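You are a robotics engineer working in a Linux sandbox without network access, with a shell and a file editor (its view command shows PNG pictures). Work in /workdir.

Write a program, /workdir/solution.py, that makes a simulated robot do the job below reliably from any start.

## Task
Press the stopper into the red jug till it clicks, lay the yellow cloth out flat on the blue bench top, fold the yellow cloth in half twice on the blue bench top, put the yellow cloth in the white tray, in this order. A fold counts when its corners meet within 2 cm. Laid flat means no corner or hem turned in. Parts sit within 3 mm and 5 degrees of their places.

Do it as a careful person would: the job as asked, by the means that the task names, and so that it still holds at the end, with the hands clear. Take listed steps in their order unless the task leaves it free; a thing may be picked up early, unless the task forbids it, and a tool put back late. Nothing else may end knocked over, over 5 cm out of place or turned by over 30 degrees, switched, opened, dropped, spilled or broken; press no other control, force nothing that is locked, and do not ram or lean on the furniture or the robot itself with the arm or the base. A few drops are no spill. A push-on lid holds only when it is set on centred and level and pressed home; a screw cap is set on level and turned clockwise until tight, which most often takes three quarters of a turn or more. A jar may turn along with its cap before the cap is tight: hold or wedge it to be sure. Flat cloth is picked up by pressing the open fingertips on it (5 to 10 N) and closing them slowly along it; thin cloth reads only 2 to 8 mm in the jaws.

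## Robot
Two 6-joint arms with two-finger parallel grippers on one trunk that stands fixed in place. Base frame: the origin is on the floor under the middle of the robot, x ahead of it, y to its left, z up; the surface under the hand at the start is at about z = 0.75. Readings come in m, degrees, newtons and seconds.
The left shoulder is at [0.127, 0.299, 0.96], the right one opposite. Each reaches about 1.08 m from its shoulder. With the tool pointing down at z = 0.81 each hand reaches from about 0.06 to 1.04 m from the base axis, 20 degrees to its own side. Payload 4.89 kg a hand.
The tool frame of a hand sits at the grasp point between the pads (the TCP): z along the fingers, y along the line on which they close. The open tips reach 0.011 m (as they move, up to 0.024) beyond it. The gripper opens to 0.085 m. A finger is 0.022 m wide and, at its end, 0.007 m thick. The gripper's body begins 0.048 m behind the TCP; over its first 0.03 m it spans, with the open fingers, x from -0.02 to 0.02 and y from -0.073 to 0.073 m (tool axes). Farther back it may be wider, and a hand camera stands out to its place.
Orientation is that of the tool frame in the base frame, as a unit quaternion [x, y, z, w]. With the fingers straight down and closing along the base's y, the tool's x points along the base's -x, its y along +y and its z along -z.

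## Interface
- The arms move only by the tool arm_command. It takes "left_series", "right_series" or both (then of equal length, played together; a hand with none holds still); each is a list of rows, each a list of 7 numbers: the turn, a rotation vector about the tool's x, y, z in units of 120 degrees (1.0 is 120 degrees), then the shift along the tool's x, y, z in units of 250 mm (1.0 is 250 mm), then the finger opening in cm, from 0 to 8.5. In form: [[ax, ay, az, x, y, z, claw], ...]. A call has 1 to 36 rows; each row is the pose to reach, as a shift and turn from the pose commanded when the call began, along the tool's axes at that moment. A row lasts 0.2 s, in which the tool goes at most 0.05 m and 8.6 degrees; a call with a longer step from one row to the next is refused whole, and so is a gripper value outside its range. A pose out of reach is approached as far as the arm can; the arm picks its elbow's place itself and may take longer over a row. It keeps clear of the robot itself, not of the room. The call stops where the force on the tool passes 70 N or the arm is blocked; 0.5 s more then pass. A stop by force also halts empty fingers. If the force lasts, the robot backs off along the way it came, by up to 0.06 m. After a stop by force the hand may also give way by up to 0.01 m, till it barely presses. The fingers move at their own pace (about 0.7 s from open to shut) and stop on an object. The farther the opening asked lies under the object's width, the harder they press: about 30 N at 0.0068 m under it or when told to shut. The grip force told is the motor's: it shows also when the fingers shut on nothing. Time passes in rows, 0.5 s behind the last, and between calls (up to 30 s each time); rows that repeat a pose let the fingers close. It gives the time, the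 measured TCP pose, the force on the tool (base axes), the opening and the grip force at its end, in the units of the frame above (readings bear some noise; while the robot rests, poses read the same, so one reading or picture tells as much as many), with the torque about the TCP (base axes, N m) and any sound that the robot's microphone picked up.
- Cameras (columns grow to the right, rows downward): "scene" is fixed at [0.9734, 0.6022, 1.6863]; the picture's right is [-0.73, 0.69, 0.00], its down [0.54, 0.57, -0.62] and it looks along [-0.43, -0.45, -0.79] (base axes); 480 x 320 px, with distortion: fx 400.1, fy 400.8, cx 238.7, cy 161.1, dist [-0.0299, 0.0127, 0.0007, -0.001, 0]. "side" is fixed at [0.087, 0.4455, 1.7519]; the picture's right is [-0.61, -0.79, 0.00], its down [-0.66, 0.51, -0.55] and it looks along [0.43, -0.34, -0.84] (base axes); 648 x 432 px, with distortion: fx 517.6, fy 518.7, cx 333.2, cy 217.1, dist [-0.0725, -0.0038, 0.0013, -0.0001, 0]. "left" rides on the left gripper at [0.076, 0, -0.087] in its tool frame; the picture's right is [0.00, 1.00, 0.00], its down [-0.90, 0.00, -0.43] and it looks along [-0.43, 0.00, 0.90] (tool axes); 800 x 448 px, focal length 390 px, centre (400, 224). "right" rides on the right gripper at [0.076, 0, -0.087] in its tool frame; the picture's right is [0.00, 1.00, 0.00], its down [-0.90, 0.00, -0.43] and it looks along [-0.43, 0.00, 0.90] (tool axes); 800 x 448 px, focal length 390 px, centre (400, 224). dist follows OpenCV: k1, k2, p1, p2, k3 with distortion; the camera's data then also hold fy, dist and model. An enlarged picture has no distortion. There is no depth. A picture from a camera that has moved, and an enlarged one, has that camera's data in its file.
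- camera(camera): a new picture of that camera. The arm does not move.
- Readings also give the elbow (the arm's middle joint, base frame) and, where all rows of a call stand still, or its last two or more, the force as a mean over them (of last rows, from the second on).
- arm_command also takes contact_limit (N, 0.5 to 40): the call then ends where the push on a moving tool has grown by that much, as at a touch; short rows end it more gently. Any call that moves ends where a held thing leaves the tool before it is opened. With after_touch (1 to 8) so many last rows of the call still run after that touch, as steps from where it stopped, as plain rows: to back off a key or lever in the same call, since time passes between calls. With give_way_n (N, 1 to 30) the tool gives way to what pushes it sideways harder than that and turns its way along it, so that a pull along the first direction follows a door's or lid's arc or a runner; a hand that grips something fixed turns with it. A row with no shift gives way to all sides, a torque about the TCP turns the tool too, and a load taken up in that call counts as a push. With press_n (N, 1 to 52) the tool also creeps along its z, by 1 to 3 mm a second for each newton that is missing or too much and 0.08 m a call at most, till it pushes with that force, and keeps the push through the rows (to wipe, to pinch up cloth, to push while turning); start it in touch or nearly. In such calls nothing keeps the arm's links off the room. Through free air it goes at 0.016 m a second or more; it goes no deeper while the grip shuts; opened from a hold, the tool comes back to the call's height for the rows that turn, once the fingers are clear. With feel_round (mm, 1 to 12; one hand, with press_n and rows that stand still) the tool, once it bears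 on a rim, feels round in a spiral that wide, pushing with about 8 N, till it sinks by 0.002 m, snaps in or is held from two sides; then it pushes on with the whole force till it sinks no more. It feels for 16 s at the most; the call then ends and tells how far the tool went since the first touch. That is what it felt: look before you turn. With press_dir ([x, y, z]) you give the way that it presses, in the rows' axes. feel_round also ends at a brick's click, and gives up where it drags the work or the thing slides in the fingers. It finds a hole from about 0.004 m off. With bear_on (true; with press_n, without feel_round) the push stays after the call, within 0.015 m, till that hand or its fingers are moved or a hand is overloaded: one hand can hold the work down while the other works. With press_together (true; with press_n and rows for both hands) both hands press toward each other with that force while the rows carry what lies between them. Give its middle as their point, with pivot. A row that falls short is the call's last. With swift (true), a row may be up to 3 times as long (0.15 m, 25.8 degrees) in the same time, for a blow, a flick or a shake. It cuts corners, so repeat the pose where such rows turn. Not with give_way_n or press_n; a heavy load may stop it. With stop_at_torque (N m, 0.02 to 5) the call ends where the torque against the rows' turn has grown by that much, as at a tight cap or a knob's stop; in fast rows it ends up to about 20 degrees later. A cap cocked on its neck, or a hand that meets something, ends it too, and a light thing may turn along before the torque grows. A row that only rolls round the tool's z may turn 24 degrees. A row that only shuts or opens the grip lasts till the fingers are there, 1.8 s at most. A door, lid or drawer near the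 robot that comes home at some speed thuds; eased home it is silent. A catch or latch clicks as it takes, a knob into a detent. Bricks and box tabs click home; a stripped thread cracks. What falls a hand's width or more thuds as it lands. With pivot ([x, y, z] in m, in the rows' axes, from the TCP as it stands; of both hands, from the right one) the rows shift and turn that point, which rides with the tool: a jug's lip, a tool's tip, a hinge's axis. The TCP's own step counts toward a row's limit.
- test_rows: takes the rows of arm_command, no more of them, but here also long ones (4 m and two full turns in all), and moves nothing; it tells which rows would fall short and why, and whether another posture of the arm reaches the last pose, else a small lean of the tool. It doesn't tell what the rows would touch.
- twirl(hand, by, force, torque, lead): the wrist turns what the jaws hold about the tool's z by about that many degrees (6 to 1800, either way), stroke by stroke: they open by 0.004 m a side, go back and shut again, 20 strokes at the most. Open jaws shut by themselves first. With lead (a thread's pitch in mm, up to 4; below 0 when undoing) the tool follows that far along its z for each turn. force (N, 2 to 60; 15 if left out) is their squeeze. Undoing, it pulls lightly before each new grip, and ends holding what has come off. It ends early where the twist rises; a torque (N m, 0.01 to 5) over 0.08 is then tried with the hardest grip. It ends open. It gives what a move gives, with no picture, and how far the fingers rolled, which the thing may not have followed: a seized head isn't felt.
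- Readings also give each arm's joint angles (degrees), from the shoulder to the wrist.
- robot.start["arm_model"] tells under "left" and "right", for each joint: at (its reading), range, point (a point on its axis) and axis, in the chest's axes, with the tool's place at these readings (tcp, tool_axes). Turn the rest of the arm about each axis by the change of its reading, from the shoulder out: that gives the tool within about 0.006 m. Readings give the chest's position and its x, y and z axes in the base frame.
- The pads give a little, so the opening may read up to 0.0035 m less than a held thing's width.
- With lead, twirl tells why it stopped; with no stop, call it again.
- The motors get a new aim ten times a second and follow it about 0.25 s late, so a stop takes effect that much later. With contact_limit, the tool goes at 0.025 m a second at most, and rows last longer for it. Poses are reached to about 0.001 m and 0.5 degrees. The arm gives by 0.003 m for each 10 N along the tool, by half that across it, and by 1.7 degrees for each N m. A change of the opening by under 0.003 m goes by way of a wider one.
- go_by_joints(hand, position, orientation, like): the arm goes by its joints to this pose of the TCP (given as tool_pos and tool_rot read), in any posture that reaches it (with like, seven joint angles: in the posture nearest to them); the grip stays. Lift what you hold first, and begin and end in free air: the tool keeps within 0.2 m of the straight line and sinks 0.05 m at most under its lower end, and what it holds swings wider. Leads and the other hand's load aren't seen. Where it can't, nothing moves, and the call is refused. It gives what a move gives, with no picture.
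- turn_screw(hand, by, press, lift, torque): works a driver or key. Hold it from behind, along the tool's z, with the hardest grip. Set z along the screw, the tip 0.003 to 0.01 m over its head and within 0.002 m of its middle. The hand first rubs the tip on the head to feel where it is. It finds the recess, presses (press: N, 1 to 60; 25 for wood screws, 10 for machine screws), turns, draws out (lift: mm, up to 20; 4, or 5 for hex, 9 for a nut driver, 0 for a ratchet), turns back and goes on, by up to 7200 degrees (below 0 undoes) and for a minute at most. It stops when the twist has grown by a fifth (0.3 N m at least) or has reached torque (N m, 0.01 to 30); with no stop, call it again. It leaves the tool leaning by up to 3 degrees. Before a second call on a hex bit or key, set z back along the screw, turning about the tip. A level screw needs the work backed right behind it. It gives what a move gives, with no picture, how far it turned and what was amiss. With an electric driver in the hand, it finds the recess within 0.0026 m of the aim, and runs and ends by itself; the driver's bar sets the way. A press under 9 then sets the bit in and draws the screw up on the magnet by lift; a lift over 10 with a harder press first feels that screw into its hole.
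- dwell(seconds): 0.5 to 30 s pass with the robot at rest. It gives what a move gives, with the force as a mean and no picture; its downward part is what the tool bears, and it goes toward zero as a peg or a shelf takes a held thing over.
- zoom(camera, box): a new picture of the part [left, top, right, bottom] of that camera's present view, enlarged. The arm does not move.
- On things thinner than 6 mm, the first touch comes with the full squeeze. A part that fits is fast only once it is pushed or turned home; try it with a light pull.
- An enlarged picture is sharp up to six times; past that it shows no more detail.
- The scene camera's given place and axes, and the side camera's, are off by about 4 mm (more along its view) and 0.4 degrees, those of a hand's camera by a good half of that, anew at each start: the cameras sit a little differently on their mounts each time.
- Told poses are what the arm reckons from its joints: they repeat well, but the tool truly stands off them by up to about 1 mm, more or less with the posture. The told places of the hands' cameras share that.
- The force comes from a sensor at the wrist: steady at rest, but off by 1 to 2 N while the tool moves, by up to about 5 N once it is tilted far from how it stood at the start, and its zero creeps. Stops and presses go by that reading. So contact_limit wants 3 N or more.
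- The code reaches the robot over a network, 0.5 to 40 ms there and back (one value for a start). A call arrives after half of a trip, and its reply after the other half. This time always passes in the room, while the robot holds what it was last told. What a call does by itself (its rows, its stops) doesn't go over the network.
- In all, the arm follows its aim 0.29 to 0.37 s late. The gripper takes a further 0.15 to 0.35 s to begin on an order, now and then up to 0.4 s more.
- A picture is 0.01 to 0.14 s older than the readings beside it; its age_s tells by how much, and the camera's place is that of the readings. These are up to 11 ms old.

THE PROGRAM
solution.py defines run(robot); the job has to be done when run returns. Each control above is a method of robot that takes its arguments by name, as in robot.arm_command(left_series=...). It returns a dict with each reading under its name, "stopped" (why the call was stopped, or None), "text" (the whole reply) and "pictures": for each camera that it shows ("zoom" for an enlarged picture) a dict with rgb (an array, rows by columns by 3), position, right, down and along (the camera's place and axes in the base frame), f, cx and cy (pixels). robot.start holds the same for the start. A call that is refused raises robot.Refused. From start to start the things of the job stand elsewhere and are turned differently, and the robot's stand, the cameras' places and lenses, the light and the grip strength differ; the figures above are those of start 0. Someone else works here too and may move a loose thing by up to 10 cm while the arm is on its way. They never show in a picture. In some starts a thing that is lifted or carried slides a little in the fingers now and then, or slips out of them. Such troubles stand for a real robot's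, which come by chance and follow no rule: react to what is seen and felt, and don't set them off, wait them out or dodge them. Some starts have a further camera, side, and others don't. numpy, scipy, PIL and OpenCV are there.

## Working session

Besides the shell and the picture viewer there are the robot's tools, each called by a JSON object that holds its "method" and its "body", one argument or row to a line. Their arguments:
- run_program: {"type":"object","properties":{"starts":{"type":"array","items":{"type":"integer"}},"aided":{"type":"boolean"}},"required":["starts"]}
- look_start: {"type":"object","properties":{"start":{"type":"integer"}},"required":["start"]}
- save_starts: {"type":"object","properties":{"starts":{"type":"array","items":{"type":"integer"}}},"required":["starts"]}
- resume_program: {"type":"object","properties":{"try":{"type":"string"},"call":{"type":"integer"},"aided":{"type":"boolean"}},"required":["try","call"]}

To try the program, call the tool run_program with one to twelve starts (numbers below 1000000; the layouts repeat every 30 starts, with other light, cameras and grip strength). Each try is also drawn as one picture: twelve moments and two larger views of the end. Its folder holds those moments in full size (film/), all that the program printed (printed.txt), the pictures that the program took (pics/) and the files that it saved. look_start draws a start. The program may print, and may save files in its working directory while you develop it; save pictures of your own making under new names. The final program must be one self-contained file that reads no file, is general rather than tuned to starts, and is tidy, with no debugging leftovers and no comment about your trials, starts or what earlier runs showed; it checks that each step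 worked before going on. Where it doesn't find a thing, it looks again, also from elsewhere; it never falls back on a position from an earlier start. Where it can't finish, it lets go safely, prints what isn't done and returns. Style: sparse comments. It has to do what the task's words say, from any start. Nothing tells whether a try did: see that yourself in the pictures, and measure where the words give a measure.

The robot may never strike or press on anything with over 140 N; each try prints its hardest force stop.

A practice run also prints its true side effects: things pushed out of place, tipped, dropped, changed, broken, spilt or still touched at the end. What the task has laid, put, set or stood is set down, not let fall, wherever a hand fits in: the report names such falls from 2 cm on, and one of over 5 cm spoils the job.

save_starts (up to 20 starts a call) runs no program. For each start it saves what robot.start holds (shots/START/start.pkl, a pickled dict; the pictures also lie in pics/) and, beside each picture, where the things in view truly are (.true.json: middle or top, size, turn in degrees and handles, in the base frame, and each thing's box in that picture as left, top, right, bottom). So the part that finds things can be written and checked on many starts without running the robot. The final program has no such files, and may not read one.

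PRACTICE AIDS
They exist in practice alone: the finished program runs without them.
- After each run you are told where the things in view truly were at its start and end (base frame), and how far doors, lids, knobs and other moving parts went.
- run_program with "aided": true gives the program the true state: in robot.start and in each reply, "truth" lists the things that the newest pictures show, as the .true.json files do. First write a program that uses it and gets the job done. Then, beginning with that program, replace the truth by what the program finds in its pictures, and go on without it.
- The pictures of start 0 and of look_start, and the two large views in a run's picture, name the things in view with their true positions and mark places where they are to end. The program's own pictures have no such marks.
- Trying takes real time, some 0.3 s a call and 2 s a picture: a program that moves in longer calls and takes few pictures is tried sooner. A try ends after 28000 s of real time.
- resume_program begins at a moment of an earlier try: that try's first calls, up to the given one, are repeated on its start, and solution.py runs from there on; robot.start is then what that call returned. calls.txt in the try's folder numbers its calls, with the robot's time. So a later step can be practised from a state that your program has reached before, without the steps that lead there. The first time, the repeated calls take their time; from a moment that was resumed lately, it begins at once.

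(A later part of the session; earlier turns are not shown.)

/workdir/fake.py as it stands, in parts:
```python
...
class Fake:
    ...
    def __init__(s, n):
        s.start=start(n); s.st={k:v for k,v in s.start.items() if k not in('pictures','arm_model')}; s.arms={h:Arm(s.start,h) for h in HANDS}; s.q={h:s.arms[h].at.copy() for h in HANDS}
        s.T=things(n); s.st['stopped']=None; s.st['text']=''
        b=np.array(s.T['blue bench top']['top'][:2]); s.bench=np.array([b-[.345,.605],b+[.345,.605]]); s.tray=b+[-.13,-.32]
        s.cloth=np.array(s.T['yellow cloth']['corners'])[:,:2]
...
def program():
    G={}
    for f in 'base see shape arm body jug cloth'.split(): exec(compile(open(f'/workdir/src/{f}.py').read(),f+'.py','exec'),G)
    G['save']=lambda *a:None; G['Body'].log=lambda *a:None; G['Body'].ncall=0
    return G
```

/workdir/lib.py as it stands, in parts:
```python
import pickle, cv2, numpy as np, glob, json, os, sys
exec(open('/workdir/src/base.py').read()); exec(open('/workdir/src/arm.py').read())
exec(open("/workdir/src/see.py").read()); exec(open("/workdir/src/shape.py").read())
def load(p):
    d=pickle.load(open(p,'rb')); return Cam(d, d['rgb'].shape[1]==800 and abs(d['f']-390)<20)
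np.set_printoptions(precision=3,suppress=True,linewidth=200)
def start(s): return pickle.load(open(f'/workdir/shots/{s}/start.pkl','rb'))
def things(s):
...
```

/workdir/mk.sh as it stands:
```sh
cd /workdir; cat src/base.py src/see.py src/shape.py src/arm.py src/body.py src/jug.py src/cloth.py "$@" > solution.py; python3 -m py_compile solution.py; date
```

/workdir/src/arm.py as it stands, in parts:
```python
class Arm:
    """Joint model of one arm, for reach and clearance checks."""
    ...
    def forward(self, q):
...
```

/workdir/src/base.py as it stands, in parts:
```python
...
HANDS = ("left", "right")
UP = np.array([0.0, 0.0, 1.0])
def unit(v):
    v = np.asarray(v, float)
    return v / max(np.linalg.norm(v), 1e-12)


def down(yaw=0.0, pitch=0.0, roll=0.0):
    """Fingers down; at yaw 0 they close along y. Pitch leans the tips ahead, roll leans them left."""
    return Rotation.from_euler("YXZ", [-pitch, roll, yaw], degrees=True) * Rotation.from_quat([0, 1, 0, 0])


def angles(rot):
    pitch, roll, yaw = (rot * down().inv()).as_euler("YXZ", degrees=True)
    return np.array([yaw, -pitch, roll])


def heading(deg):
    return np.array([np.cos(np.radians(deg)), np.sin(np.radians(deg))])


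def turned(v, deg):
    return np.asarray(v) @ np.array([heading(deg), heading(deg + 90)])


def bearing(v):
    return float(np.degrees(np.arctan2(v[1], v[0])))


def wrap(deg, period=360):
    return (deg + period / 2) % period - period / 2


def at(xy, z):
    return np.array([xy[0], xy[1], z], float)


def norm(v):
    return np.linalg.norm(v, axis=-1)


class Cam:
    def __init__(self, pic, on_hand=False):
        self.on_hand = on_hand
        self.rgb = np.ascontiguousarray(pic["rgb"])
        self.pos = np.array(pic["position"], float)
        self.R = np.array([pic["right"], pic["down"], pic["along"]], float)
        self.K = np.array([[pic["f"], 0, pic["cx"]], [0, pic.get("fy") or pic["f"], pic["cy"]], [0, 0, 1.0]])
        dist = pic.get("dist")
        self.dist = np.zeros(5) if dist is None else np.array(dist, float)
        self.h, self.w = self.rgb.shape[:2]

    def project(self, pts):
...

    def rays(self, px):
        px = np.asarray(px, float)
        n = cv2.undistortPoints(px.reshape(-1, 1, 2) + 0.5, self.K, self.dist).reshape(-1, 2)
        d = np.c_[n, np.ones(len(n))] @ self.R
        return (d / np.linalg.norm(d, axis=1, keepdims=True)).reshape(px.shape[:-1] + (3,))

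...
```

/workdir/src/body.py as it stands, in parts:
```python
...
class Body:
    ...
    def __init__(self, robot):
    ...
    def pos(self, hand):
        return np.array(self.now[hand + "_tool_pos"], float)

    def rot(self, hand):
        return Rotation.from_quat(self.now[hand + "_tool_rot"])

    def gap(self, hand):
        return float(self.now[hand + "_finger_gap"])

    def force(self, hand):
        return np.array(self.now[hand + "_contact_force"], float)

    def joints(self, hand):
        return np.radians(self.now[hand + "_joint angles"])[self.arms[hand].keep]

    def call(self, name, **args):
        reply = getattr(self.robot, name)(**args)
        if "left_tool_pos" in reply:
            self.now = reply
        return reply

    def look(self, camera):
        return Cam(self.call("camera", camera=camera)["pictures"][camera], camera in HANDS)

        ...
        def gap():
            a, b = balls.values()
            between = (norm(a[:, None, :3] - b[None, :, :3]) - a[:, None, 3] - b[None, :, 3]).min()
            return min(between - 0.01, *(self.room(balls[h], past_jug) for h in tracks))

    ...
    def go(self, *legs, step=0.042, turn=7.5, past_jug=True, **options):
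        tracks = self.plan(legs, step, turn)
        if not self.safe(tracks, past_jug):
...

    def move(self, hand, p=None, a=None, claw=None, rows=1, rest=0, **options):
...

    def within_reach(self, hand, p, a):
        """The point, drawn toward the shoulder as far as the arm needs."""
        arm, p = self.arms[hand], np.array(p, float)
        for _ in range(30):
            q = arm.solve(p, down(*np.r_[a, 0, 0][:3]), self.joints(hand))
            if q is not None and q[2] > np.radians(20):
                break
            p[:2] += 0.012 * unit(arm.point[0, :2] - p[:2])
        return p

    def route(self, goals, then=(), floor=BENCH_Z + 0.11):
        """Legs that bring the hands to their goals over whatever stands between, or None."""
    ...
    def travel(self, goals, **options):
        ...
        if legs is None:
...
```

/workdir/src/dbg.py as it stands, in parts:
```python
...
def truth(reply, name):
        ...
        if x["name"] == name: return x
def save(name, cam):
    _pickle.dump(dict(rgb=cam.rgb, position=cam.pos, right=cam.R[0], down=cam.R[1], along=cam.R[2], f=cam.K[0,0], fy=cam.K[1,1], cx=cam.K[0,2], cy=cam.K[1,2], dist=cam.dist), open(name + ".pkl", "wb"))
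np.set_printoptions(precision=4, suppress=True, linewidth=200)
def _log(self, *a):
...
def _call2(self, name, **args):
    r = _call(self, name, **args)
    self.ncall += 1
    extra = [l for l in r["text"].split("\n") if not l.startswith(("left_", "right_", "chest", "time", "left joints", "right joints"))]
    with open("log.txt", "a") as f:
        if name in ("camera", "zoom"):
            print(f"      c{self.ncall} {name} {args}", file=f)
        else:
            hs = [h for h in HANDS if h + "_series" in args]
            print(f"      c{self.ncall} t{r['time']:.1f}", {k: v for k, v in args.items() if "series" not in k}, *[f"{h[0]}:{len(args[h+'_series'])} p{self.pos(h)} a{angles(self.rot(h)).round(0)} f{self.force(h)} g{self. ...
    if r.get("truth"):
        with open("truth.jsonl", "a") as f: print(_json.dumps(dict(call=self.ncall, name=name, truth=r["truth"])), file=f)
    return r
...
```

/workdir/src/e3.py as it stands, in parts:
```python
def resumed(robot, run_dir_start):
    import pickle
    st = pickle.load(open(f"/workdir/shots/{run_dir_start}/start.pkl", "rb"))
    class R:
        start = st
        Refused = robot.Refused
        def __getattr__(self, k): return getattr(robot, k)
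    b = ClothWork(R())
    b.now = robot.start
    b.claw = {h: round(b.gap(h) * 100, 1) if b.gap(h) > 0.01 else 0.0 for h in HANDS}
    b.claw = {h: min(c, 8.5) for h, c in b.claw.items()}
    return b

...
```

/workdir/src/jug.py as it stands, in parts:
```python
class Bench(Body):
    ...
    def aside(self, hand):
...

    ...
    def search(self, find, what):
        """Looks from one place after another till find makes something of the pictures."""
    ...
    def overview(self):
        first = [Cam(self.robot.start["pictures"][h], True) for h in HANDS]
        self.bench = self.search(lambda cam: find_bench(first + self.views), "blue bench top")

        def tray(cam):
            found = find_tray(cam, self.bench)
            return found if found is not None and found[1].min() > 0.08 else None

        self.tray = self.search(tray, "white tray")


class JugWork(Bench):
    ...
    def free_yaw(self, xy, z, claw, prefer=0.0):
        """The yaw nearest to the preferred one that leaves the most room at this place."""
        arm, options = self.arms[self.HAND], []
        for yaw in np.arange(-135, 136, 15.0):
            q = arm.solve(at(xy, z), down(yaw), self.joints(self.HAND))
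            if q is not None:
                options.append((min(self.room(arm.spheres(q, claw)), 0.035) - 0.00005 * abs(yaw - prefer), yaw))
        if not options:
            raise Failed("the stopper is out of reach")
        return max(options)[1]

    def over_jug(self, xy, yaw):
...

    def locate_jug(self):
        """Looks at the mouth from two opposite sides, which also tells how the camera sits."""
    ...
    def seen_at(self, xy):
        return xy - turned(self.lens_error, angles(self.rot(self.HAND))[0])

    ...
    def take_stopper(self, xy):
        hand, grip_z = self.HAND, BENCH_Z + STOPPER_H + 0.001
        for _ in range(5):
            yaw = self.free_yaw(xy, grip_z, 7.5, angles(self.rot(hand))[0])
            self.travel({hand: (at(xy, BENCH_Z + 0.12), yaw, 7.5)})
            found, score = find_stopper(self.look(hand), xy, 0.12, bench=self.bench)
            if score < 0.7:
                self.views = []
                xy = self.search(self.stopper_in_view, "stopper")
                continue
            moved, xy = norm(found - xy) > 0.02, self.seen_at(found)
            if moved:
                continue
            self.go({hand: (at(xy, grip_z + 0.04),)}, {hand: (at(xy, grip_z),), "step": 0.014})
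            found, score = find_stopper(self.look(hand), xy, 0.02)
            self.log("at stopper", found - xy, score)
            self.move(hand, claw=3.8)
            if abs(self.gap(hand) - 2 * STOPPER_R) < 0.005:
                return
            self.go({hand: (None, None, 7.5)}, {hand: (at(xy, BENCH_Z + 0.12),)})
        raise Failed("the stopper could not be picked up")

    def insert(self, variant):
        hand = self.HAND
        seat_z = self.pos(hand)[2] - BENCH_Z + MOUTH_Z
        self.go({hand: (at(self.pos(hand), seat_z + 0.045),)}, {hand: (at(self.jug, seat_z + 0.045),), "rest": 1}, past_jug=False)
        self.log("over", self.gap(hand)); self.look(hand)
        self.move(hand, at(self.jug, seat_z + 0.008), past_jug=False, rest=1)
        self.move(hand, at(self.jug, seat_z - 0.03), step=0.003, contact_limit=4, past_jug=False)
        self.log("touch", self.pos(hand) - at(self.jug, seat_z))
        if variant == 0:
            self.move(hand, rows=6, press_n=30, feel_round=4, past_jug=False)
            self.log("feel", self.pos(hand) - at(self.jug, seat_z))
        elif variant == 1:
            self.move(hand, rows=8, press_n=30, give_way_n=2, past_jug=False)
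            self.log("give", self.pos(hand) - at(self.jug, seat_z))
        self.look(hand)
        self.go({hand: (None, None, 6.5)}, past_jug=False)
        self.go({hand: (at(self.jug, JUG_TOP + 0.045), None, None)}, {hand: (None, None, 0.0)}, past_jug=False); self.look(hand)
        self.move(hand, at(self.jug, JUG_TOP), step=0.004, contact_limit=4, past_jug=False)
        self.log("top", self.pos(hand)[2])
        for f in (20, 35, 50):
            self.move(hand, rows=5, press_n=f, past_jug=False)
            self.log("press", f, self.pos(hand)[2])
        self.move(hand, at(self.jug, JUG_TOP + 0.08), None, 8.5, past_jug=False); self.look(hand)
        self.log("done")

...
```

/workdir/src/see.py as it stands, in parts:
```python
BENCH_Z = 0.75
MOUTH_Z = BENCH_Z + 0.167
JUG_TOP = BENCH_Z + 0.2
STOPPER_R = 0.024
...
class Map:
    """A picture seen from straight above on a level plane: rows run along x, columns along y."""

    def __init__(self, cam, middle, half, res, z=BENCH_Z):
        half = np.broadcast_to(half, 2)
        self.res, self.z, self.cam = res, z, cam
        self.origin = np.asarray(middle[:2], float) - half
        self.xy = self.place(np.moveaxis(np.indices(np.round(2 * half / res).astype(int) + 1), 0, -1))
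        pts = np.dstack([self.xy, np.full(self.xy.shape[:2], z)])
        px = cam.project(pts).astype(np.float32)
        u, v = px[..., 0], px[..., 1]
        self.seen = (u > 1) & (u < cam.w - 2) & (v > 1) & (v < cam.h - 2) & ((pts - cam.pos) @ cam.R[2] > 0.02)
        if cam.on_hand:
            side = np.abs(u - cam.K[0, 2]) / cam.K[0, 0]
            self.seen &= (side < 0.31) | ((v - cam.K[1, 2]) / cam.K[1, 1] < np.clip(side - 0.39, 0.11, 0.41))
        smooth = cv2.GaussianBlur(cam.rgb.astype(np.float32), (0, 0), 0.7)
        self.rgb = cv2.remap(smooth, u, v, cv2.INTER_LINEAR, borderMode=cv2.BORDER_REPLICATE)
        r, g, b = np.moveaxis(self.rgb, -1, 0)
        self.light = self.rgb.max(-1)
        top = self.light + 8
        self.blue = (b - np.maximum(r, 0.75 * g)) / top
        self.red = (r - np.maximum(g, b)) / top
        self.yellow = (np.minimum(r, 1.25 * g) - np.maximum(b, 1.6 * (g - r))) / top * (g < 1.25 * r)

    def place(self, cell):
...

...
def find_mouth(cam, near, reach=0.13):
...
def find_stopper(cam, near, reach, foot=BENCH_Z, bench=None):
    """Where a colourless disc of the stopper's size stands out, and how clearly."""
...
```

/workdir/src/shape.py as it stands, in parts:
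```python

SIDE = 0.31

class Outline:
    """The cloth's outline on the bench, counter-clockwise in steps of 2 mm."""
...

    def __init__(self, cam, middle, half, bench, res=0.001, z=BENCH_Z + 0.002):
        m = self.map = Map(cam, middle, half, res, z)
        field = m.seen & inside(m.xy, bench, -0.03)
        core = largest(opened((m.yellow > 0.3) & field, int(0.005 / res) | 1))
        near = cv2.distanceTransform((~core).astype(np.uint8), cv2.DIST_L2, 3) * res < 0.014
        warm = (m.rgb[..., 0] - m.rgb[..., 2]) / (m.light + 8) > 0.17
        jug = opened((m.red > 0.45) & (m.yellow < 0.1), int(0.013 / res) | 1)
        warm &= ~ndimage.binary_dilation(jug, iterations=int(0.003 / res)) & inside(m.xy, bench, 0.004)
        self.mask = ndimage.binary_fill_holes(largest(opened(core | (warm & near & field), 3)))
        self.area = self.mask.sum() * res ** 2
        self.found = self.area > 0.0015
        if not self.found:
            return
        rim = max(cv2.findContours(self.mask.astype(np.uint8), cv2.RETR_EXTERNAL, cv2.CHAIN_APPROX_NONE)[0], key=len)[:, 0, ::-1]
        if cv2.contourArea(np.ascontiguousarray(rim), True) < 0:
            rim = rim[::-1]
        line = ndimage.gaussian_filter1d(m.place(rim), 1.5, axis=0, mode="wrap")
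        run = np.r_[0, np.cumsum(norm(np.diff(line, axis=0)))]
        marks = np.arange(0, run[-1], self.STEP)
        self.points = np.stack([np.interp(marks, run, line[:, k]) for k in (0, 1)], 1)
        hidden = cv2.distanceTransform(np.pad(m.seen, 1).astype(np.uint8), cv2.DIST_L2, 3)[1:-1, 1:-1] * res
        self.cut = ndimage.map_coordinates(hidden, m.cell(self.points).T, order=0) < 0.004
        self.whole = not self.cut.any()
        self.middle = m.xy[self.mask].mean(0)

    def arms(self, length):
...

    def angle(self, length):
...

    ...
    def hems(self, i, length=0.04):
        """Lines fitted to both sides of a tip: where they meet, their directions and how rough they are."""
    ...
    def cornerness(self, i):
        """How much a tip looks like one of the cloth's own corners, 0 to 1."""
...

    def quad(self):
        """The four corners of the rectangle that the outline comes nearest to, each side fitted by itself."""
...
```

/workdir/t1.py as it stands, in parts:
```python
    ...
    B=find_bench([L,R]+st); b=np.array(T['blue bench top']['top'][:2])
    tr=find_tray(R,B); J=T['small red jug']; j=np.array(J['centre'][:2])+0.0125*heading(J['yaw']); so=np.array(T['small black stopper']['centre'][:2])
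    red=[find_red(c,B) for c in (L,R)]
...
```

```bash
cd /workdir && python3 - <<'EOF'
s=open('src/see.py').read()
old=s[s.index("    def __init__(self, cam, middle, half, res, z=BENCH_Z):"):s.index("        r, g, b = np.moveaxis(self.rgb, -1, 0)")]
new='''    def __init__(self, cams, middle, half, res, z=BENCH_Z):
        half = np.broadcast_to(half, 2)
        self.res, self.z = res, z
        self.origin = np.asarray(middle[:2], float) - half
        self.xy = self.place(np.moveaxis(np.indices(np.round(2 * half / res).astype(int) + 1), 0, -1))
        pts = np.dstack([self.xy, np.full(self.xy.shape[:2], z)])
        self.seen = np.zeros(pts.shape[:2], bool)
        self.rgb = np.zeros(pts.shape, np.float32)
        for cam in cams if isinstance(cams, list) else [cams]:
            u, v = np.moveaxis(cam.project(pts).astype(np.float32), -1, 0)
            smooth = cv2.GaussianBlur(cam.rgb.astype(np.float32), (0, 0), 0.7)
            self.rgb[~self.seen] = cv2.remap(smooth, u, v, cv2.INTER_LINEAR, borderMode=cv2.BORDER_REPLICATE)[~self.seen]
            self.seen |= cam.shows(u, v) & ((pts - cam.pos) @ cam.R[2] > 0.02)
'''
s=s.replace(old,new); open('src/see.py','w').write(s)
s=open('src/base.py').read()
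s=s.replace('''    def rays(self, px):''','''    def shows(self, u, v):
        """Whether these pixels lie in the picture and clear of the camera's own fingers."""
        seen = (u > 1) & (u < self.w - 2) & (v > 1) & (v < self.h - 2)
        if self.jaws is None:
            return seen
        side, low = np.abs(u - self.K[0, 2]) / self.K[0, 0], (v - self.K[1, 2]) / self.K[1, 1]
        if self.jaws > 8:
            return seen & ((side < 0.31) | (low < np.clip(side - 0.39, 0.11, 0.41)))
        return seen & ((low < 0.12) | ((side < 0.073 * self.jaws - 0.03) & (low < 0.4)))

    def rays(self, px):''').replace("def __init__(self, pic, on_hand=False):\n        self.on_hand = on_hand","def __init__(self, pic, jaws=None):\n        self.jaws = jaws")
open('src/base.py','w').write(s)
s=open('src/body.py').read()
s=s.replace('["pictures"][camera], camera in HANDS)','["pictures"][camera], self.claw.get(camera))'); open('src/body.py','w').write(s)
s=open('src/jug.py').read()
s=s.replace('["pictures"][h], True)','["pictures"][h], 8.5)'); open('src/jug.py','w').write(s)
s=open('src/shape.py').read()
s=s.replace('SIDE = 0.31','SIDE = 0.335').replace("def __init__(self, cam, middle","def __init__(self, cams, middle").replace("Map(cam, middle","Map(cams, middle"); open('src/shape.py','w').write(s)
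s=open('lib.py').read()
s=s.replace("d=pickle.load(open(p,'rb')); return Cam(d, d['rgb'].shape[1]==800 and abs(d['f']-390)<20)","""d=pickle.load(open(p,'rb'))
    one=lambda d: Cam(d, d.get('jaws', 8.5 if d['rgb'].shape[1]==800 and abs(d['f']-390)<20 else None))
    return [one(x) for x in d] if isinstance(d,list) else one(d)"""); open('lib.py','w').write(s)
s=open('src/dbg.py').read()
old=s[s.index("def save("):s.index("np.set_printoptions")]
s=s.replace(old,'''def save(name, cams):
    one = lambda cam: dict(rgb=cam.rgb, position=cam.pos, right=cam.R[0], down=cam.R[1], along=cam.R[2], f=cam.K[0,0], fy=cam.K[1,1], cx=cam.K[0,2], cy=cam.K[1,2], dist=cam.dist, jaws=cam.jaws)
    _pickle.dump([one(c) for c in cams] if isinstance(cams, list) else one(cams), open(name + ".pkl", "wb"))
''')
s+='''def resumed(robot, layout):
    st = _pickle.load(open(f"/workdir/shots/{layout}/start.pkl", "rb"))
    class R:
        start = st
        Refused = robot.Refused
        def __getattr__(self, k): return getattr(robot, k)
    b = ClothWork(R())
    b.now = robot.start
    b.claw = {h: min(round(b.gap(h) * 100, 1), 8.5) if b.gap(h) > 0.01 else 0.0 for h in HANDS}
    return b
'''
open('src/dbg.py','w').write(s)
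EOF
cat > src/cloth.py <<'EOF'


TOUCH_Z = BENCH_Z + 0.025
SIGN = {"left": 1, "right": -1}


class ClothWork(JugWork):
    def choose_site(self):
        front = self.bench[0, 0]
        self.lay_from = max(front + 0.035, 0.42)
        self.lay_to = min(self.lay_from + 0.37, 0.9)
        self.site = np.array([self.lay_to + 0.03 - SIDE / 2, max(self.tray[0][1] + self.tray[1].max() + 0.225, -0.07)])

    def view(self, middle, hand="left", half=0.32):
        other = HANDS[hand == "left"]
        p = self.within_reach(hand, at(middle + [-0.13, 0.02 * SIGN[hand]], 1.2), 0)
        self.travel({hand: (p, (0, 0, 0), 8.5), other: self.aside(other)})
        cams = [self.look(hand)]
        shape = Outline(cams, middle, half, self.bench)
        for pitch in (16, -16):
            if not shape.found or ((shape.points[shape.cut, 0] - p[0] - 0.05) * pitch > 0).any():
                self.move(hand, p + [0.0016 * pitch, 0, 0.0017 * pitch], (0, pitch), rest=1)
                cams.append(self.look(hand))
                shape = Outline(cams, middle, half, self.bench)
        self.log("view", shape.area / SIDE ** 2, shape.whole, shape.middle)
        save(f"view{self.ncall:03d}", cams)
        return shape

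    def best_yaw(self, hand, xy, axis, turn=0.0):
        """Of the yaws that close the fingers along this axis, the one that suits the wrist now and after the turn."""
        best = bearing(xy - self.arms[hand].point[0, :2]) - 35 * SIGN[hand]
        options = wrap(bearing(axis) - 90, 180) + np.array([-180, 0, 180])
        return min(options, key=lambda y: max(abs(y - best), abs(y + turn - best)))

    def pinch(self, grips, press=9):
        """grips: {hand: (xy, yaw, jaws)}."""
        self.travel({h: (at(xy, TOUCH_Z + 0.07), yaw, jaws) for h, (xy, yaw, jaws) in grips.items()})
        for h in grips: save(f"hover{self.ncall + 1:03d}{h}", self.look(h))
        self.go({h: (at(g[0], TOUCH_Z + 0.03),) for h, g in grips.items()}, {"step": 0.012, **{h: (at(g[0], TOUCH_Z + 0.005),) for h, g in grips.items()}})
        self.go({"rows": 4, **{h: () for h in grips}}, {"rows": 2, "ease": True, **{h: (None, None, 0.0) for h in grips}}, press_n=press)
        weak = [h for h in grips if self.now[h + "_gripper_force"] < 10 and self.gap(h) < 0.004]
        if weak:
            self.go({h: (None, None, 0.55) for h in weak}, {h: (None, None, 0.0) for h in weak}, press_n=3)
        self.log("pinched", [(self.gap(h), self.now[h + "_gripper_force"]) for h in grips], weak)
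        self.go({"step": 0.015, **{h: (self.pos(h) + 0.04 * UP,) for h in grips}})
        self.log("lifted", [(self.gap(h), self.now[h + "_gripper_force"]) for h in grips], self.now["stopped"])
        for h in grips: save(f"held{self.ncall + 1:03d}{h}", self.look(h))

    def release(self, hands, jaws=4.0, sweep=np.zeros(3)):
        self.go({h: (None, None, jaws) for h in hands})
        self.go({"step": 0.015, **{h: (self.pos(h) + sweep + 0.002 * UP,) for h in hands}}, {"step": 0.025, **{h: (self.pos(h) + sweep + 0.05 * UP,) for h in hands}})

    def trail(self, shape):
        """Lifts the cloth by one tip and draws it out along the bench."""
        hand = "left"
        for i in sorted(shape.tips(), key=shape.cornerness, reverse=True):
            inward = shape.inward(i)
            xy = shape.points[i] + 0.018 * inward
            yaw = self.best_yaw(hand, xy, inward)
            if self.route({hand: (at(xy, TOUCH_Z + 0.07), yaw, 5)}, [{hand: (at(xy, TOUCH_Z),)}]):
                break
        self.log("trail from", xy, shape.cornerness(i))
        self.pinch({hand: (xy, yaw, 5)})
        end = np.array([self.site[0] - 0.05, self.site[1] - 0.15])
        start = self.within_reach(hand, at(end + [0, 0.47], 1.2), 0)
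        self.go({hand: (self.within_reach(hand, at(xy, 1.1), yaw),)}, {hand: (start, 0)},
                {hand: (at(end, TOUCH_Z + 0.004),), "step": 0.03})
        self.release([hand])

    def pick_pair(self, shape):
        tips = shape.tips()
        rated = [(i, shape.cornerness(i)) for i in tips]
        rated += [(i, -0.1) for i in np.flatnonzero(shape.angle(0.03) < 178)[::12] if not shape.cut[i]]
        pairs = []
        for n, (i, ci) in enumerate(rated):
            for j, cj in rated[:n]:
                d = norm(shape.points[i] - shape.points[j])
                if 0.17 < d < 0.41:
                    pairs.append((ci + cj + ci * cj - 5 * max(SIDE - 0.02 - d, 0) - 30 * max(d - SIDE - 0.015, 0), i, j))
        return sorted(pairs, reverse=True)

    def spread(self, shape):
        top = TOUCH_Z + SIDE + 0.005
        for score, i, j in self.pick_pair(shape)[:30]:
            if shape.points[i, 1] < shape.points[j, 1]:
                i, j = j, i
            along = unit(shape.points[i] - shape.points[j])
            turn = wrap(90 - bearing(along))
            grips, final, kinds = {}, {}, []
            for h, k in (("left", i), ("right", j)):
                meet, a, b, _ = shape.hems(k)
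                hem, other = sorted((a, b), key=lambda v: v @ along * SIGN[h])
                if shape.cornerness(k) > 0.3 and -hem @ along * SIGN[h] > 0.9 and shape.area > 0.56 * SIDE ** 2:
                    inward = turned(hem, 90 * np.sign(turned(hem, 90) @ other))
                    xy, jaws = shape.points[k] + 0.012 * hem + 0.028 * inward, 4.0
                else:
                    inward = shape.inward(k)
                    xy, jaws = shape.points[k] + 0.018 * inward, 5.0
                twist = wrap(bearing(along) + 90 - bearing(inward), 180)
                yaw = self.best_yaw(h, xy, inward, turn + twist)
                grips[h], final[h] = (xy, yaw, jaws), yaw + turn + twist
            width = norm(grips["left"][0] - grips["right"][0])
            mid = (grips["left"][0] + grips["right"][0]) / 2
            legs = []
            for t in (0.25, 0.5, 0.75, 1):
                c = mid + (np.array([self.lay_from + 0.02, self.site[1]]) - mid) * t * t
                half = turned(along, turn * t) * max(width - 0.01, 0.2) / 2
                z = TOUCH_Z + 0.04 + (top - TOUCH_Z - 0.04) * min(1, 1.5 * t)
                legs.append({h: (at(c + s * half, z), grips[h][1] + (final[h] - grips[h][1]) * t) for h, s in SIGN.items()})
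            hover = {h: (at(xy, TOUCH_Z + 0.07), yaw, jaws) for h, (xy, yaw, jaws) in grips.items()}
            if self.route(hover, [{h: (at(g[0], TOUCH_Z),) for h, g in grips.items()}] + legs):
                break
        else:
            return False
        self.log("spread", round(score, 2), shape.points[i], shape.points[j], round(shape.cornerness(i), 2), round(shape.cornerness(j), 2), [g[2] for g in grips.values()])
        self.pinch(grips)
        self.go(*legs)
        wide = {h: (at((self.pos(h)[0], self.site[1] + s * 0.225), top),) for h, s in SIGN.items()}
        taut = self.go(wide, step=0.005, contact_limit=3)["stopped"]
        if taut:
            width = norm(self.pos("left") - self.pos("right"))
        self.log("taut", bool(taut), width, self.force("left"), self.force("right"))
        self.look("scene")
        half = width / 2 - 0.005

        def both(x, z):
            return {h: (at((x, self.site[1] + s * half), z),) for h, s in SIGN.items()}

        self.go(both(self.lay_from, top), both(self.lay_to + 0.004, TOUCH_Z + 0.022), dict(both(self.lay_to, TOUCH_Z + 0.002), step=0.012), step=0.03)
        self.release(HANDS)
        return True

    def is_flat(self, shape):
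        q = shape.quad()
        sides = norm(q - np.roll(q, 1, 0))
        gaps = np.array([norm(shape.points - c).min() for c in q])
        self.log("flat?", sides, gaps, shape.area / SIDE ** 2)
        return sides.min() > SIDE - 0.02 and gaps.max() < 0.01 and shape.area > 0.92 * SIDE ** 2

    def fold(self, shape, variant):
        q = shape.quad()
        q = q[np.argsort(q[:, 0])]
        near, far = (dict(zip(HANDS, c[np.argsort(-c[:, 1])])) for c in (q[:2], q[2:]))
        back = unit(near["left"] + near["right"] - far["left"] - far["right"])
        along = unit(far["left"] - far["right"])
        grips, ends = {}, {}
        for h, s in SIGN.items():
            if variant == 2:
                xy = far[h] + back * 0.0 - s * along * 0.028
                grips[h] = (xy, self.best_yaw(h, xy, along), 4.0)
                ends[h] = near[h] - back * 0.012 - s * along * 0.028
            else:
                xy = far[h] + back * 0.014 - s * along * 0.012
                grips[h] = (xy, self.best_yaw(h, xy, back), 4.5)
                ends[h] = near[h] - back * 0.035 - s * along * 0.012
        self.log("fold", variant, near, far)
        self.pinch(grips)
        pitch = 0 if variant == 0 else 35
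        lean = 0.0245 * np.array([-np.sin(np.radians(pitch)), 0, np.cos(np.radians(pitch)) - 1 + 0.4 * np.sin(np.radians(pitch))])
        self.go({h: (at(grips[h][0] * 0.6 + ends[h] * 0.4, TOUCH_Z + 0.12),) for h in HANDS},
                {h: (at(grips[h][0] * 0.4 + ends[h] * 0.6, TOUCH_Z + 0.12), (grips[h][1], pitch / 2)) for h in HANDS},
                {h: (at(ends[h], TOUCH_Z + 0.02) + lean, (grips[h][1], pitch)) for h in HANDS}, step=0.025)
        for h in HANDS: save(f"over{self.ncall + 1:03d}{h}", self.look(h))
        self.go({h: (at(ends[h], TOUCH_Z + 0.007) + lean,) for h in HANDS})
        self.release(HANDS, 3.0 if pitch == 0 else 1.5 if variant == 1 else 3.0, at(back, 0) * 0.04 + 0.0001 * pitch * UP)

    def fold_again(self, shape, variant):
        q = shape.quad()
        q = q[np.argsort(q[:, 1])]
        hand = "left"
        start, goal = q[2:].mean(0), q[:2].mean(0)
        way = unit(goal - start)
        xy, end = start + 0.014 * way, goal - 0.035 * way
        yaw = self.best_yaw(hand, xy, way)
        self.log("fold2", q)
        self.pinch({hand: (xy, yaw, 4.5)})
        self.go({hand: (at(xy * 0.6 + end * 0.4, TOUCH_Z + 0.12),)}, {hand: (at(xy * 0.4 + end * 0.6, TOUCH_Z + 0.12),)}, {hand: (at(end, TOUCH_Z + 0.025),)}, step=0.025)
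        save(f"over{self.ncall + 1:03d}{hand}", self.look(hand))
        self.go({hand: (at(end, TOUCH_Z + 0.01),)})
        self.release([hand], 3.0, at(way, 0) * 0.04)
EOF
cat > src/e2.py <<'EOF'

@guarded
def run(robot):
    b = ClothWork(robot)
    b.overview()
    j = truth(robot.start, "small red jug") or truth(b.now, "small red jug")
    b.jug = np.array(j["centre"][:2]) + 0.0113 * heading(j["yaw"]); b.handle = j["yaw"] + 180
    b.choose_site()
    b.log(b.bench, b.tray, b.site)
    heap = max((Outline(c, b.bench.mean(0), (0.4, 0.65), b.bench, 0.002) for c in b.views), key=lambda s: s.area)
    b.trail(b.view(heap.middle))
    for n in range(7):
        shape = b.view(b.site)
        if b.is_flat(shape): break
        if n == 6: return
        if not b.spread(shape): b.trail(shape)
    variant = int(robot.start["left_tool_pos"][0] * 1e4) % 3
    b.fold(shape, variant)
    b.fold_again(b.view(b.site), variant)
    b.view(b.site)
EOF
sh mk.sh src/dbg.py src/e2.py
cat > t3.py <<'EOF'
from fake import *
import traceback
G=program(); rng=np.random.default_rng(0)
for k,n in enumerate((22,29,14,20,4,24,0,12)):
    r=Fake(n); b=G['ClothWork'](r)
    try:
        b.overview(); j=r.T['small red jug']; b.jug=np.array(j["centre"][:2]) + 0.0113 * heading(j["yaw"]); b.handle = j["yaw"] + 180
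        b.choose_site()
        b.trail(b.view(r.cloth.mean(0)))
        sq=np.array([[-1,-1],[1,-1],[1,1],[-1,1]])*0.1675
        r.cloth=b.site+turned(sq*[0.8,1],rng.uniform(-90,90))
        out=b.spread(b.view(b.site))
        r.cloth=b.site+sq; sh=b.view(b.site); out=(out,b.is_flat(sh))
        b.fold(sh,k%3)
        r.cloth=b.site+sq*[.5,1]-[0.08,0]; b.fold_again(b.view(b.site),0); b.view(b.site)
        print(n,out,r.st['time'], int(r.start["left_tool_pos"][0] * 1e4) % 3)
    except Exception as e: print(n,repr(e),[f.name+str(f.lineno) for f in traceback.extract_tb(e.__traceback__)][1:])
EOF
sed -i "s/s.st\['stopped'\]=None;/s.st['stopped']=None; s.st['left_gripper_force']=s.st['right_gripper_force']=20;/" fake.py
OMP_NUM_THREADS=1 python3 t3.py
```

```text
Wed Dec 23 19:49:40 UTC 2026
22 (True, np.True_) 82.60000000000002 1
29 Unsafe('no clear way for the arm', ('gap', np.float64(0.001095442159950319), [np.float64(0.001095442159950319), np.float64(0.19337021445504027)], ((array([0.525, 0.203, 0.81 ]), array([-89.999,  32.5  ,   0.   ]), np.float64(0.0)), (array([ 0.525, -0.107,  0.81 ]), array([90.001, 32.5  ,  0.   ]), np.float64(0.0))))) ['fold160', 'go127']
14 (True, np.True_) 86.90000000000003 2
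20 Unsafe('no clear way for the arm', ('gap', np.float64(0.00549806523806233), [np.float64(0.00549806523806233), np.float64(0.17444058854518307)], ((array([0.675, 0.204, 0.852]), array([-89.999,   0.   ,   0.   ]), np.float64(0.0)), (array([ 0.675, -0.106,  0.852]), array([90.001,  0.   ,  0.   ]), np.float64(0.0))))) ['fold160', 'go127']
4 (True, np.True_) 84.40000000000003 0
24 Unsafe('no clear way for the arm', ('reach', 'left', array([ 0.713, -0.22 ,  0.829]), array([0., 0., 0.]))) ['trail68', 'release51', 'go127']
0 Unsafe('no clear way for the arm', ('gap', np.float64(-0.0021315071062899676), [np.float64(-0.0021315071062899676), np.float64(0.17640624478432793)], ((array([0.585, 0.204, 0.852]), array([-89.999,   0.   ,   0.   ]), np.float64(0.0)), (array([ 0.585, -0.106,  0.852]), array([90.001,  0.   ,  0.   ]), np.float64(0.0))))) ['fold160', 'go127']
12 Unsafe('no clear way for the arm', ('gap', np.float64(0.0007152004700297573), [np.float64(0.0007152004700297573), np.float64(0.1669603828858544)], ((array([0.638, 0.203, 0.867]), array([-89.999,  22.5  ,   0.   ]), np.float64(0.0)), (array([ 0.638, -0.107,  0.867]), array([90.001, 22.5  ,  0.   ]), np.float64(0.0))))) ['fold160', 'go127']
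```

```bash
cd /workdir && python3 - <<'EOF'
s=open('src/jug.py').read()
s=s[:s.index("    def insert(self, variant):")]+'''    def set_stopper(self):
        """Sets the held stopper into the mouth; False if it was lost on the way."""
        hand = self.HAND
        seat = self.pos(hand)[2] - BENCH_Z + MOUTH_Z - 0.004
        self.move(hand, at(self.pos(hand), seat + 0.08))
        for _ in range(4):
            if self.gap(hand) < STOPPER_R:
                return False
            self.move(hand, at(self.jug, seat + 0.08), rest=1, past_jug=False)
            mouth = find_mouth(self.look(hand), self.jug)
            self.log("mouth", None if mouth is None else self.seen_at(mouth) - self.jug)
            if mouth is None or norm(self.seen_at(mouth) - self.jug) < 0.003:
                break
            self.jug, self.handle = self.seen_at(mouth), None
        self.move(hand, at(self.jug, seat + 0.014), rest=1, past_jug=False)
        self.move(hand, at(self.jug, seat - 0.012), step=0.003, contact_limit=4, past_jug=False)
        self.log("touch", self.pos(hand)[2] - seat)
        self.move(hand, claw=6.5, past_jug=False)
        return True

    def push_stopper(self):
        """Presses on the stopper with the shut fingertips; True once it has clicked home."""
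        hand = self.HAND
        self.go({hand: (at(self.jug, JUG_TOP + 0.04),)}, {hand: (None, None, 0.0)}, past_jug=False)
        heard = self.move(hand, at(self.jug, JUG_TOP + 0.012), step=0.004, contact_limit=4, past_jug=False)["text"]
        heard += self.move(hand, rows=5, press_n=25, past_jug=False)["text"]
        self.log("top", self.pos(hand)[2], "snap" in heard)
        self.move(hand, at(self.jug, JUG_TOP + 0.08), None, 8.5, past_jug=False)
        return "snap" in heard

    def move_jug(self, way):
        hand = self.HAND
        yaw = wrap(self.handle, 180)
        grip_z = BENCH_Z + 0.175
        self.over_jug(self.jug, yaw)
        self.move(hand, at(self.jug, grip_z), step=0.025, past_jug=False, rest=1)
        self.move(hand, claw=3.0, past_jug=False)
        self.go({hand: (at(self.jug, grip_z + 0.008),)}, *({hand: (at(xy, grip_z + 0.008),)} for xy in way), step=0.03, past_jug=False)
        self.move(hand, at(way[-1], grip_z - 0.004), step=0.003, contact_limit=4, past_jug=False)
        self.log("jug down", self.pos(hand)[2] - grip_z)
        self.go({hand: (None, None, 8.5)}, {hand: (at(way[-1], JUG_TOP + 0.08),)}, past_jug=False)
        self.jug = np.array(way[-1])

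    def park_jug(self):
        self.home = self.jug.copy()
        x = self.bench[0, 0] + 0.065
        self.move_jug([(min(x + 0.02, self.jug[0]), self.jug[1]), (x, self.bench[1, 1] - 0.07)])
'''
s=s.replace('''            found, score = find_stopper(self.look(hand), xy, 0.02)
            self.log("at stopper", found - xy, score)
''','')
open('src/jug.py','w').write(s)
s=open('src/cloth.py').read()
s=s.replace("+ 0.225, -0.07)","+ 0.225, -0.04)")
open('src/cloth.py','w').write(s)
s=open('src/e2.py').read()
s=s.replace('''    j = truth(robot.start, "small red jug") or truth(b.now, "small red jug")
    b.jug = np.array(j["centre"][:2]) + 0.0113 * heading(j["yaw"]); b.handle = j["yaw"] + 180
''','''    heap = max((Outline(c, b.bench.mean(0), (0.4, 0.65), b.bench, 0.002) for c in b.views), key=lambda s: s.area)
    s = b.search(b.stopper_in_view, "stopper")
    b.locate_jug()
    b.take_stopper(s)
    b.set_stopper(); b.push_stopper()
    if b.handle is None: b.locate_jug()
    b.park_jug()
''').replace('''    b.log(b.bench, b.tray, b.site)
    heap = max((Outline(c, b.bench.mean(0), (0.4, 0.65), b.bench, 0.002) for c in b.views), key=lambda s: s.area)
''','''    b.log(b.bench, b.tray, b.site)
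''')
open('src/e2.py','w').write(s)
EOF
cat > t3.py <<'EOF'
from fake import *
import traceback
G=program(); rng=np.random.default_rng(0)
for n in range(int(sys.argv[1]),30,2):
    r=Fake(n); b=G['ClothWork'](r); k=n
    try:
        b.overview(); j=r.T['small red jug']; b.jug=np.array(j["centre"][:2]) + 0.0113 * heading(j["yaw"])
        b.travel({'left': (at(b.jug, JUG_TOP + 0.08), -90, 8.5), "right": b.aside("right")}); b.over_jug(b.jug,90)
        b.handle = j["yaw"] + 180
        b.park_jug()
        b.choose_site()
        b.trail(b.view(r.cloth.mean(0)))
        sq=np.array([[-1,-1],[1,-1],[1,1],[-1,1]])*0.1675
        r.cloth=b.site+turned(sq*[0.8,1],rng.uniform(-90,90))
        out=b.spread(b.view(b.site))
        r.cloth=b.site+sq; sh=b.view(b.site); out=(out,b.is_flat(sh))
        b.fold(sh,k%3)
        r.cloth=b.site+sq*[.5,1]-[0.08,0]; b.fold_again(b.view(b.site),0); b.view(b.site)
        print(n,out,round(r.st['time']), int(r.start["left_tool_pos"][0] * 1e4) % 3)
    except Exception as e: print(n,repr(e).replace('np.float64',''),[f.name+str(f.lineno) for f in traceback.extract_tb(e.__traceback__)][1:])
EOF
export OMP_NUM_THREADS=1; python3 t3.py 0 > a.txt & python3 t3.py 1 > b.txt; wait; cat a.txt b.txt
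```

```text
0 (True, np.True_) 105 1
2 (True, np.True_) 104 2
4 (True, np.True_) 106 0
6 (True, np.True_) 107 1
8 Unsafe('no clear way for the arm', ('reach', 'right', array([ 0.899, -0.1  ,  0.917]), array([0., 0., 0.]))) ['fold157', 'pinch37', 'travel164']
10 (True, np.True_) 108 2
12 (True, np.True_) 107 2
14 (True, np.True_) 106 2
16 (True, np.True_) 107 0
18 (True, np.True_) 108 0
20 (True, np.True_) 103 0
22 (True, np.True_) 104 1
24 (True, np.True_) 109 0
26 (True, np.True_) 107 1
28 (True, np.True_) 107 2
1 (True, np.True_) 102 0
3 (True, np.True_) 106 1
5 Unsafe('no clear way for the arm', ('reach', 'left', array([0.914, 0.099, 0.845]), array([0., 0., 0.]))) ['fold157', 'pinch37', 'travel164']
7 Unsafe('no clear way for the arm', ('reach', 'left', array([0.142, 0.366, 1.06 ]), array([-90.,   0.,   0.]))) ['over_jug62', 'travel164']
9 Unsafe('no clear way for the arm', ('reach', 'left', array([0.165, 0.348, 1.06 ]), array([-90.,   0.,   0.]))) ['over_jug62', 'travel164']
11 (True, np.True_) 107 0
13 (True, np.True_) 108 2
15 (True, np.True_) 110 1
17 (True, np.True_) 103 1
19 (True, np.True_) 105 1
21 (True, np.True_) 103 1
23 (True, np.True_) 108 1
25 (True, np.True_) 107 0
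27 (True, np.True_) 109 1
29 (True, np.True_) 108 2
```

```bash
cd /workdir && python3 - <<'EOF'
from lib import *
a=Arm(start(0),'left'); q=a.at.copy(); q[5]+=0.3; print(angles(Rotation.from_matrix(a.forward(q)[1]))); q=a.at.copy(); q[0]+=0.3; print(angles(Rotation.from_matrix(a.forward(q)[1])))
a=Arm(start(0),'right'); q=a.at.copy(); q[5]+=0.3; print(angles(Rotation.from_matrix(a.forward(q)[1]))); q=a.at.copy(); q[0]+=0.3; print(angles(Rotation.from_matrix(a.forward(q)[1])))
s=open('src/body.py').read()
s=s.replace('''    def call(self, name, **args):''','''    def attitude(self, hand):
        """Yaw, pitch and roll, with the yaw counted as the wrist has wound it."""
        a, q = angles(self.rot(hand)), np.degrees(self.joints(hand))
        a[0] = q[0] - q[5] + wrap(a[0] - q[0] + q[5])
        return a

    def solve(self, hand, p, a):
        a, q = np.r_[a, 0, 0][:3], self.joints(hand)
        q[5] = q[0] - np.radians(a[0])
        return self.arms[hand].solve(p, down(*a), q)

    def call(self, name, **args):''')
s=s.replace("angles(self.rot(h))","self.attitude(h)")
s=s.replace("q = arm.solve(p, down(*np.r_[a, 0, 0][:3]), self.joints(hand))","q = self.solve(hand, p, a)")
open('src/body.py','w').write(s)
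s=open('src/jug.py').read()
s=s.replace("q = arm.solve(at(xy, z), down(yaw), self.joints(self.HAND))","q = self.solve(self.HAND, at(xy, z), yaw)").replace("angles(self.rot(self.HAND))","self.attitude(self.HAND)").replace("angles(self.rot(hand))","self.attitude(hand)")
open('src/jug.py','w').write(s)
EOF
sed -i 's/for n in range(int(sys.argv\[1\]),30,2):/for n in eval(sys.argv[1]):/' t3.py; OMP_NUM_THREADS=1 python3 t3.py 7,9; sh mk.sh src/dbg.py src/e2.py
```

```text
[17.189  0.009 -0.002]
[-17.189  -0.      0.   ]
[-17.189  -0.012   0.012]
[17.189 -0.     0.   ]
7 Unsafe('no clear way for the arm', ('reach', 'left', array([0.142, 0.366, 1.06 ]), array([-90.,   0.,   0.]))) ['over_jug62', 'travel175']
9 Unsafe('no clear way for the arm', ('reach', 'left', array([0.165, 0.348, 1.06 ]), array([-90.,   0.,   0.]))) ['over_jug62', 'travel175']
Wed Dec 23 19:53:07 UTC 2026
```

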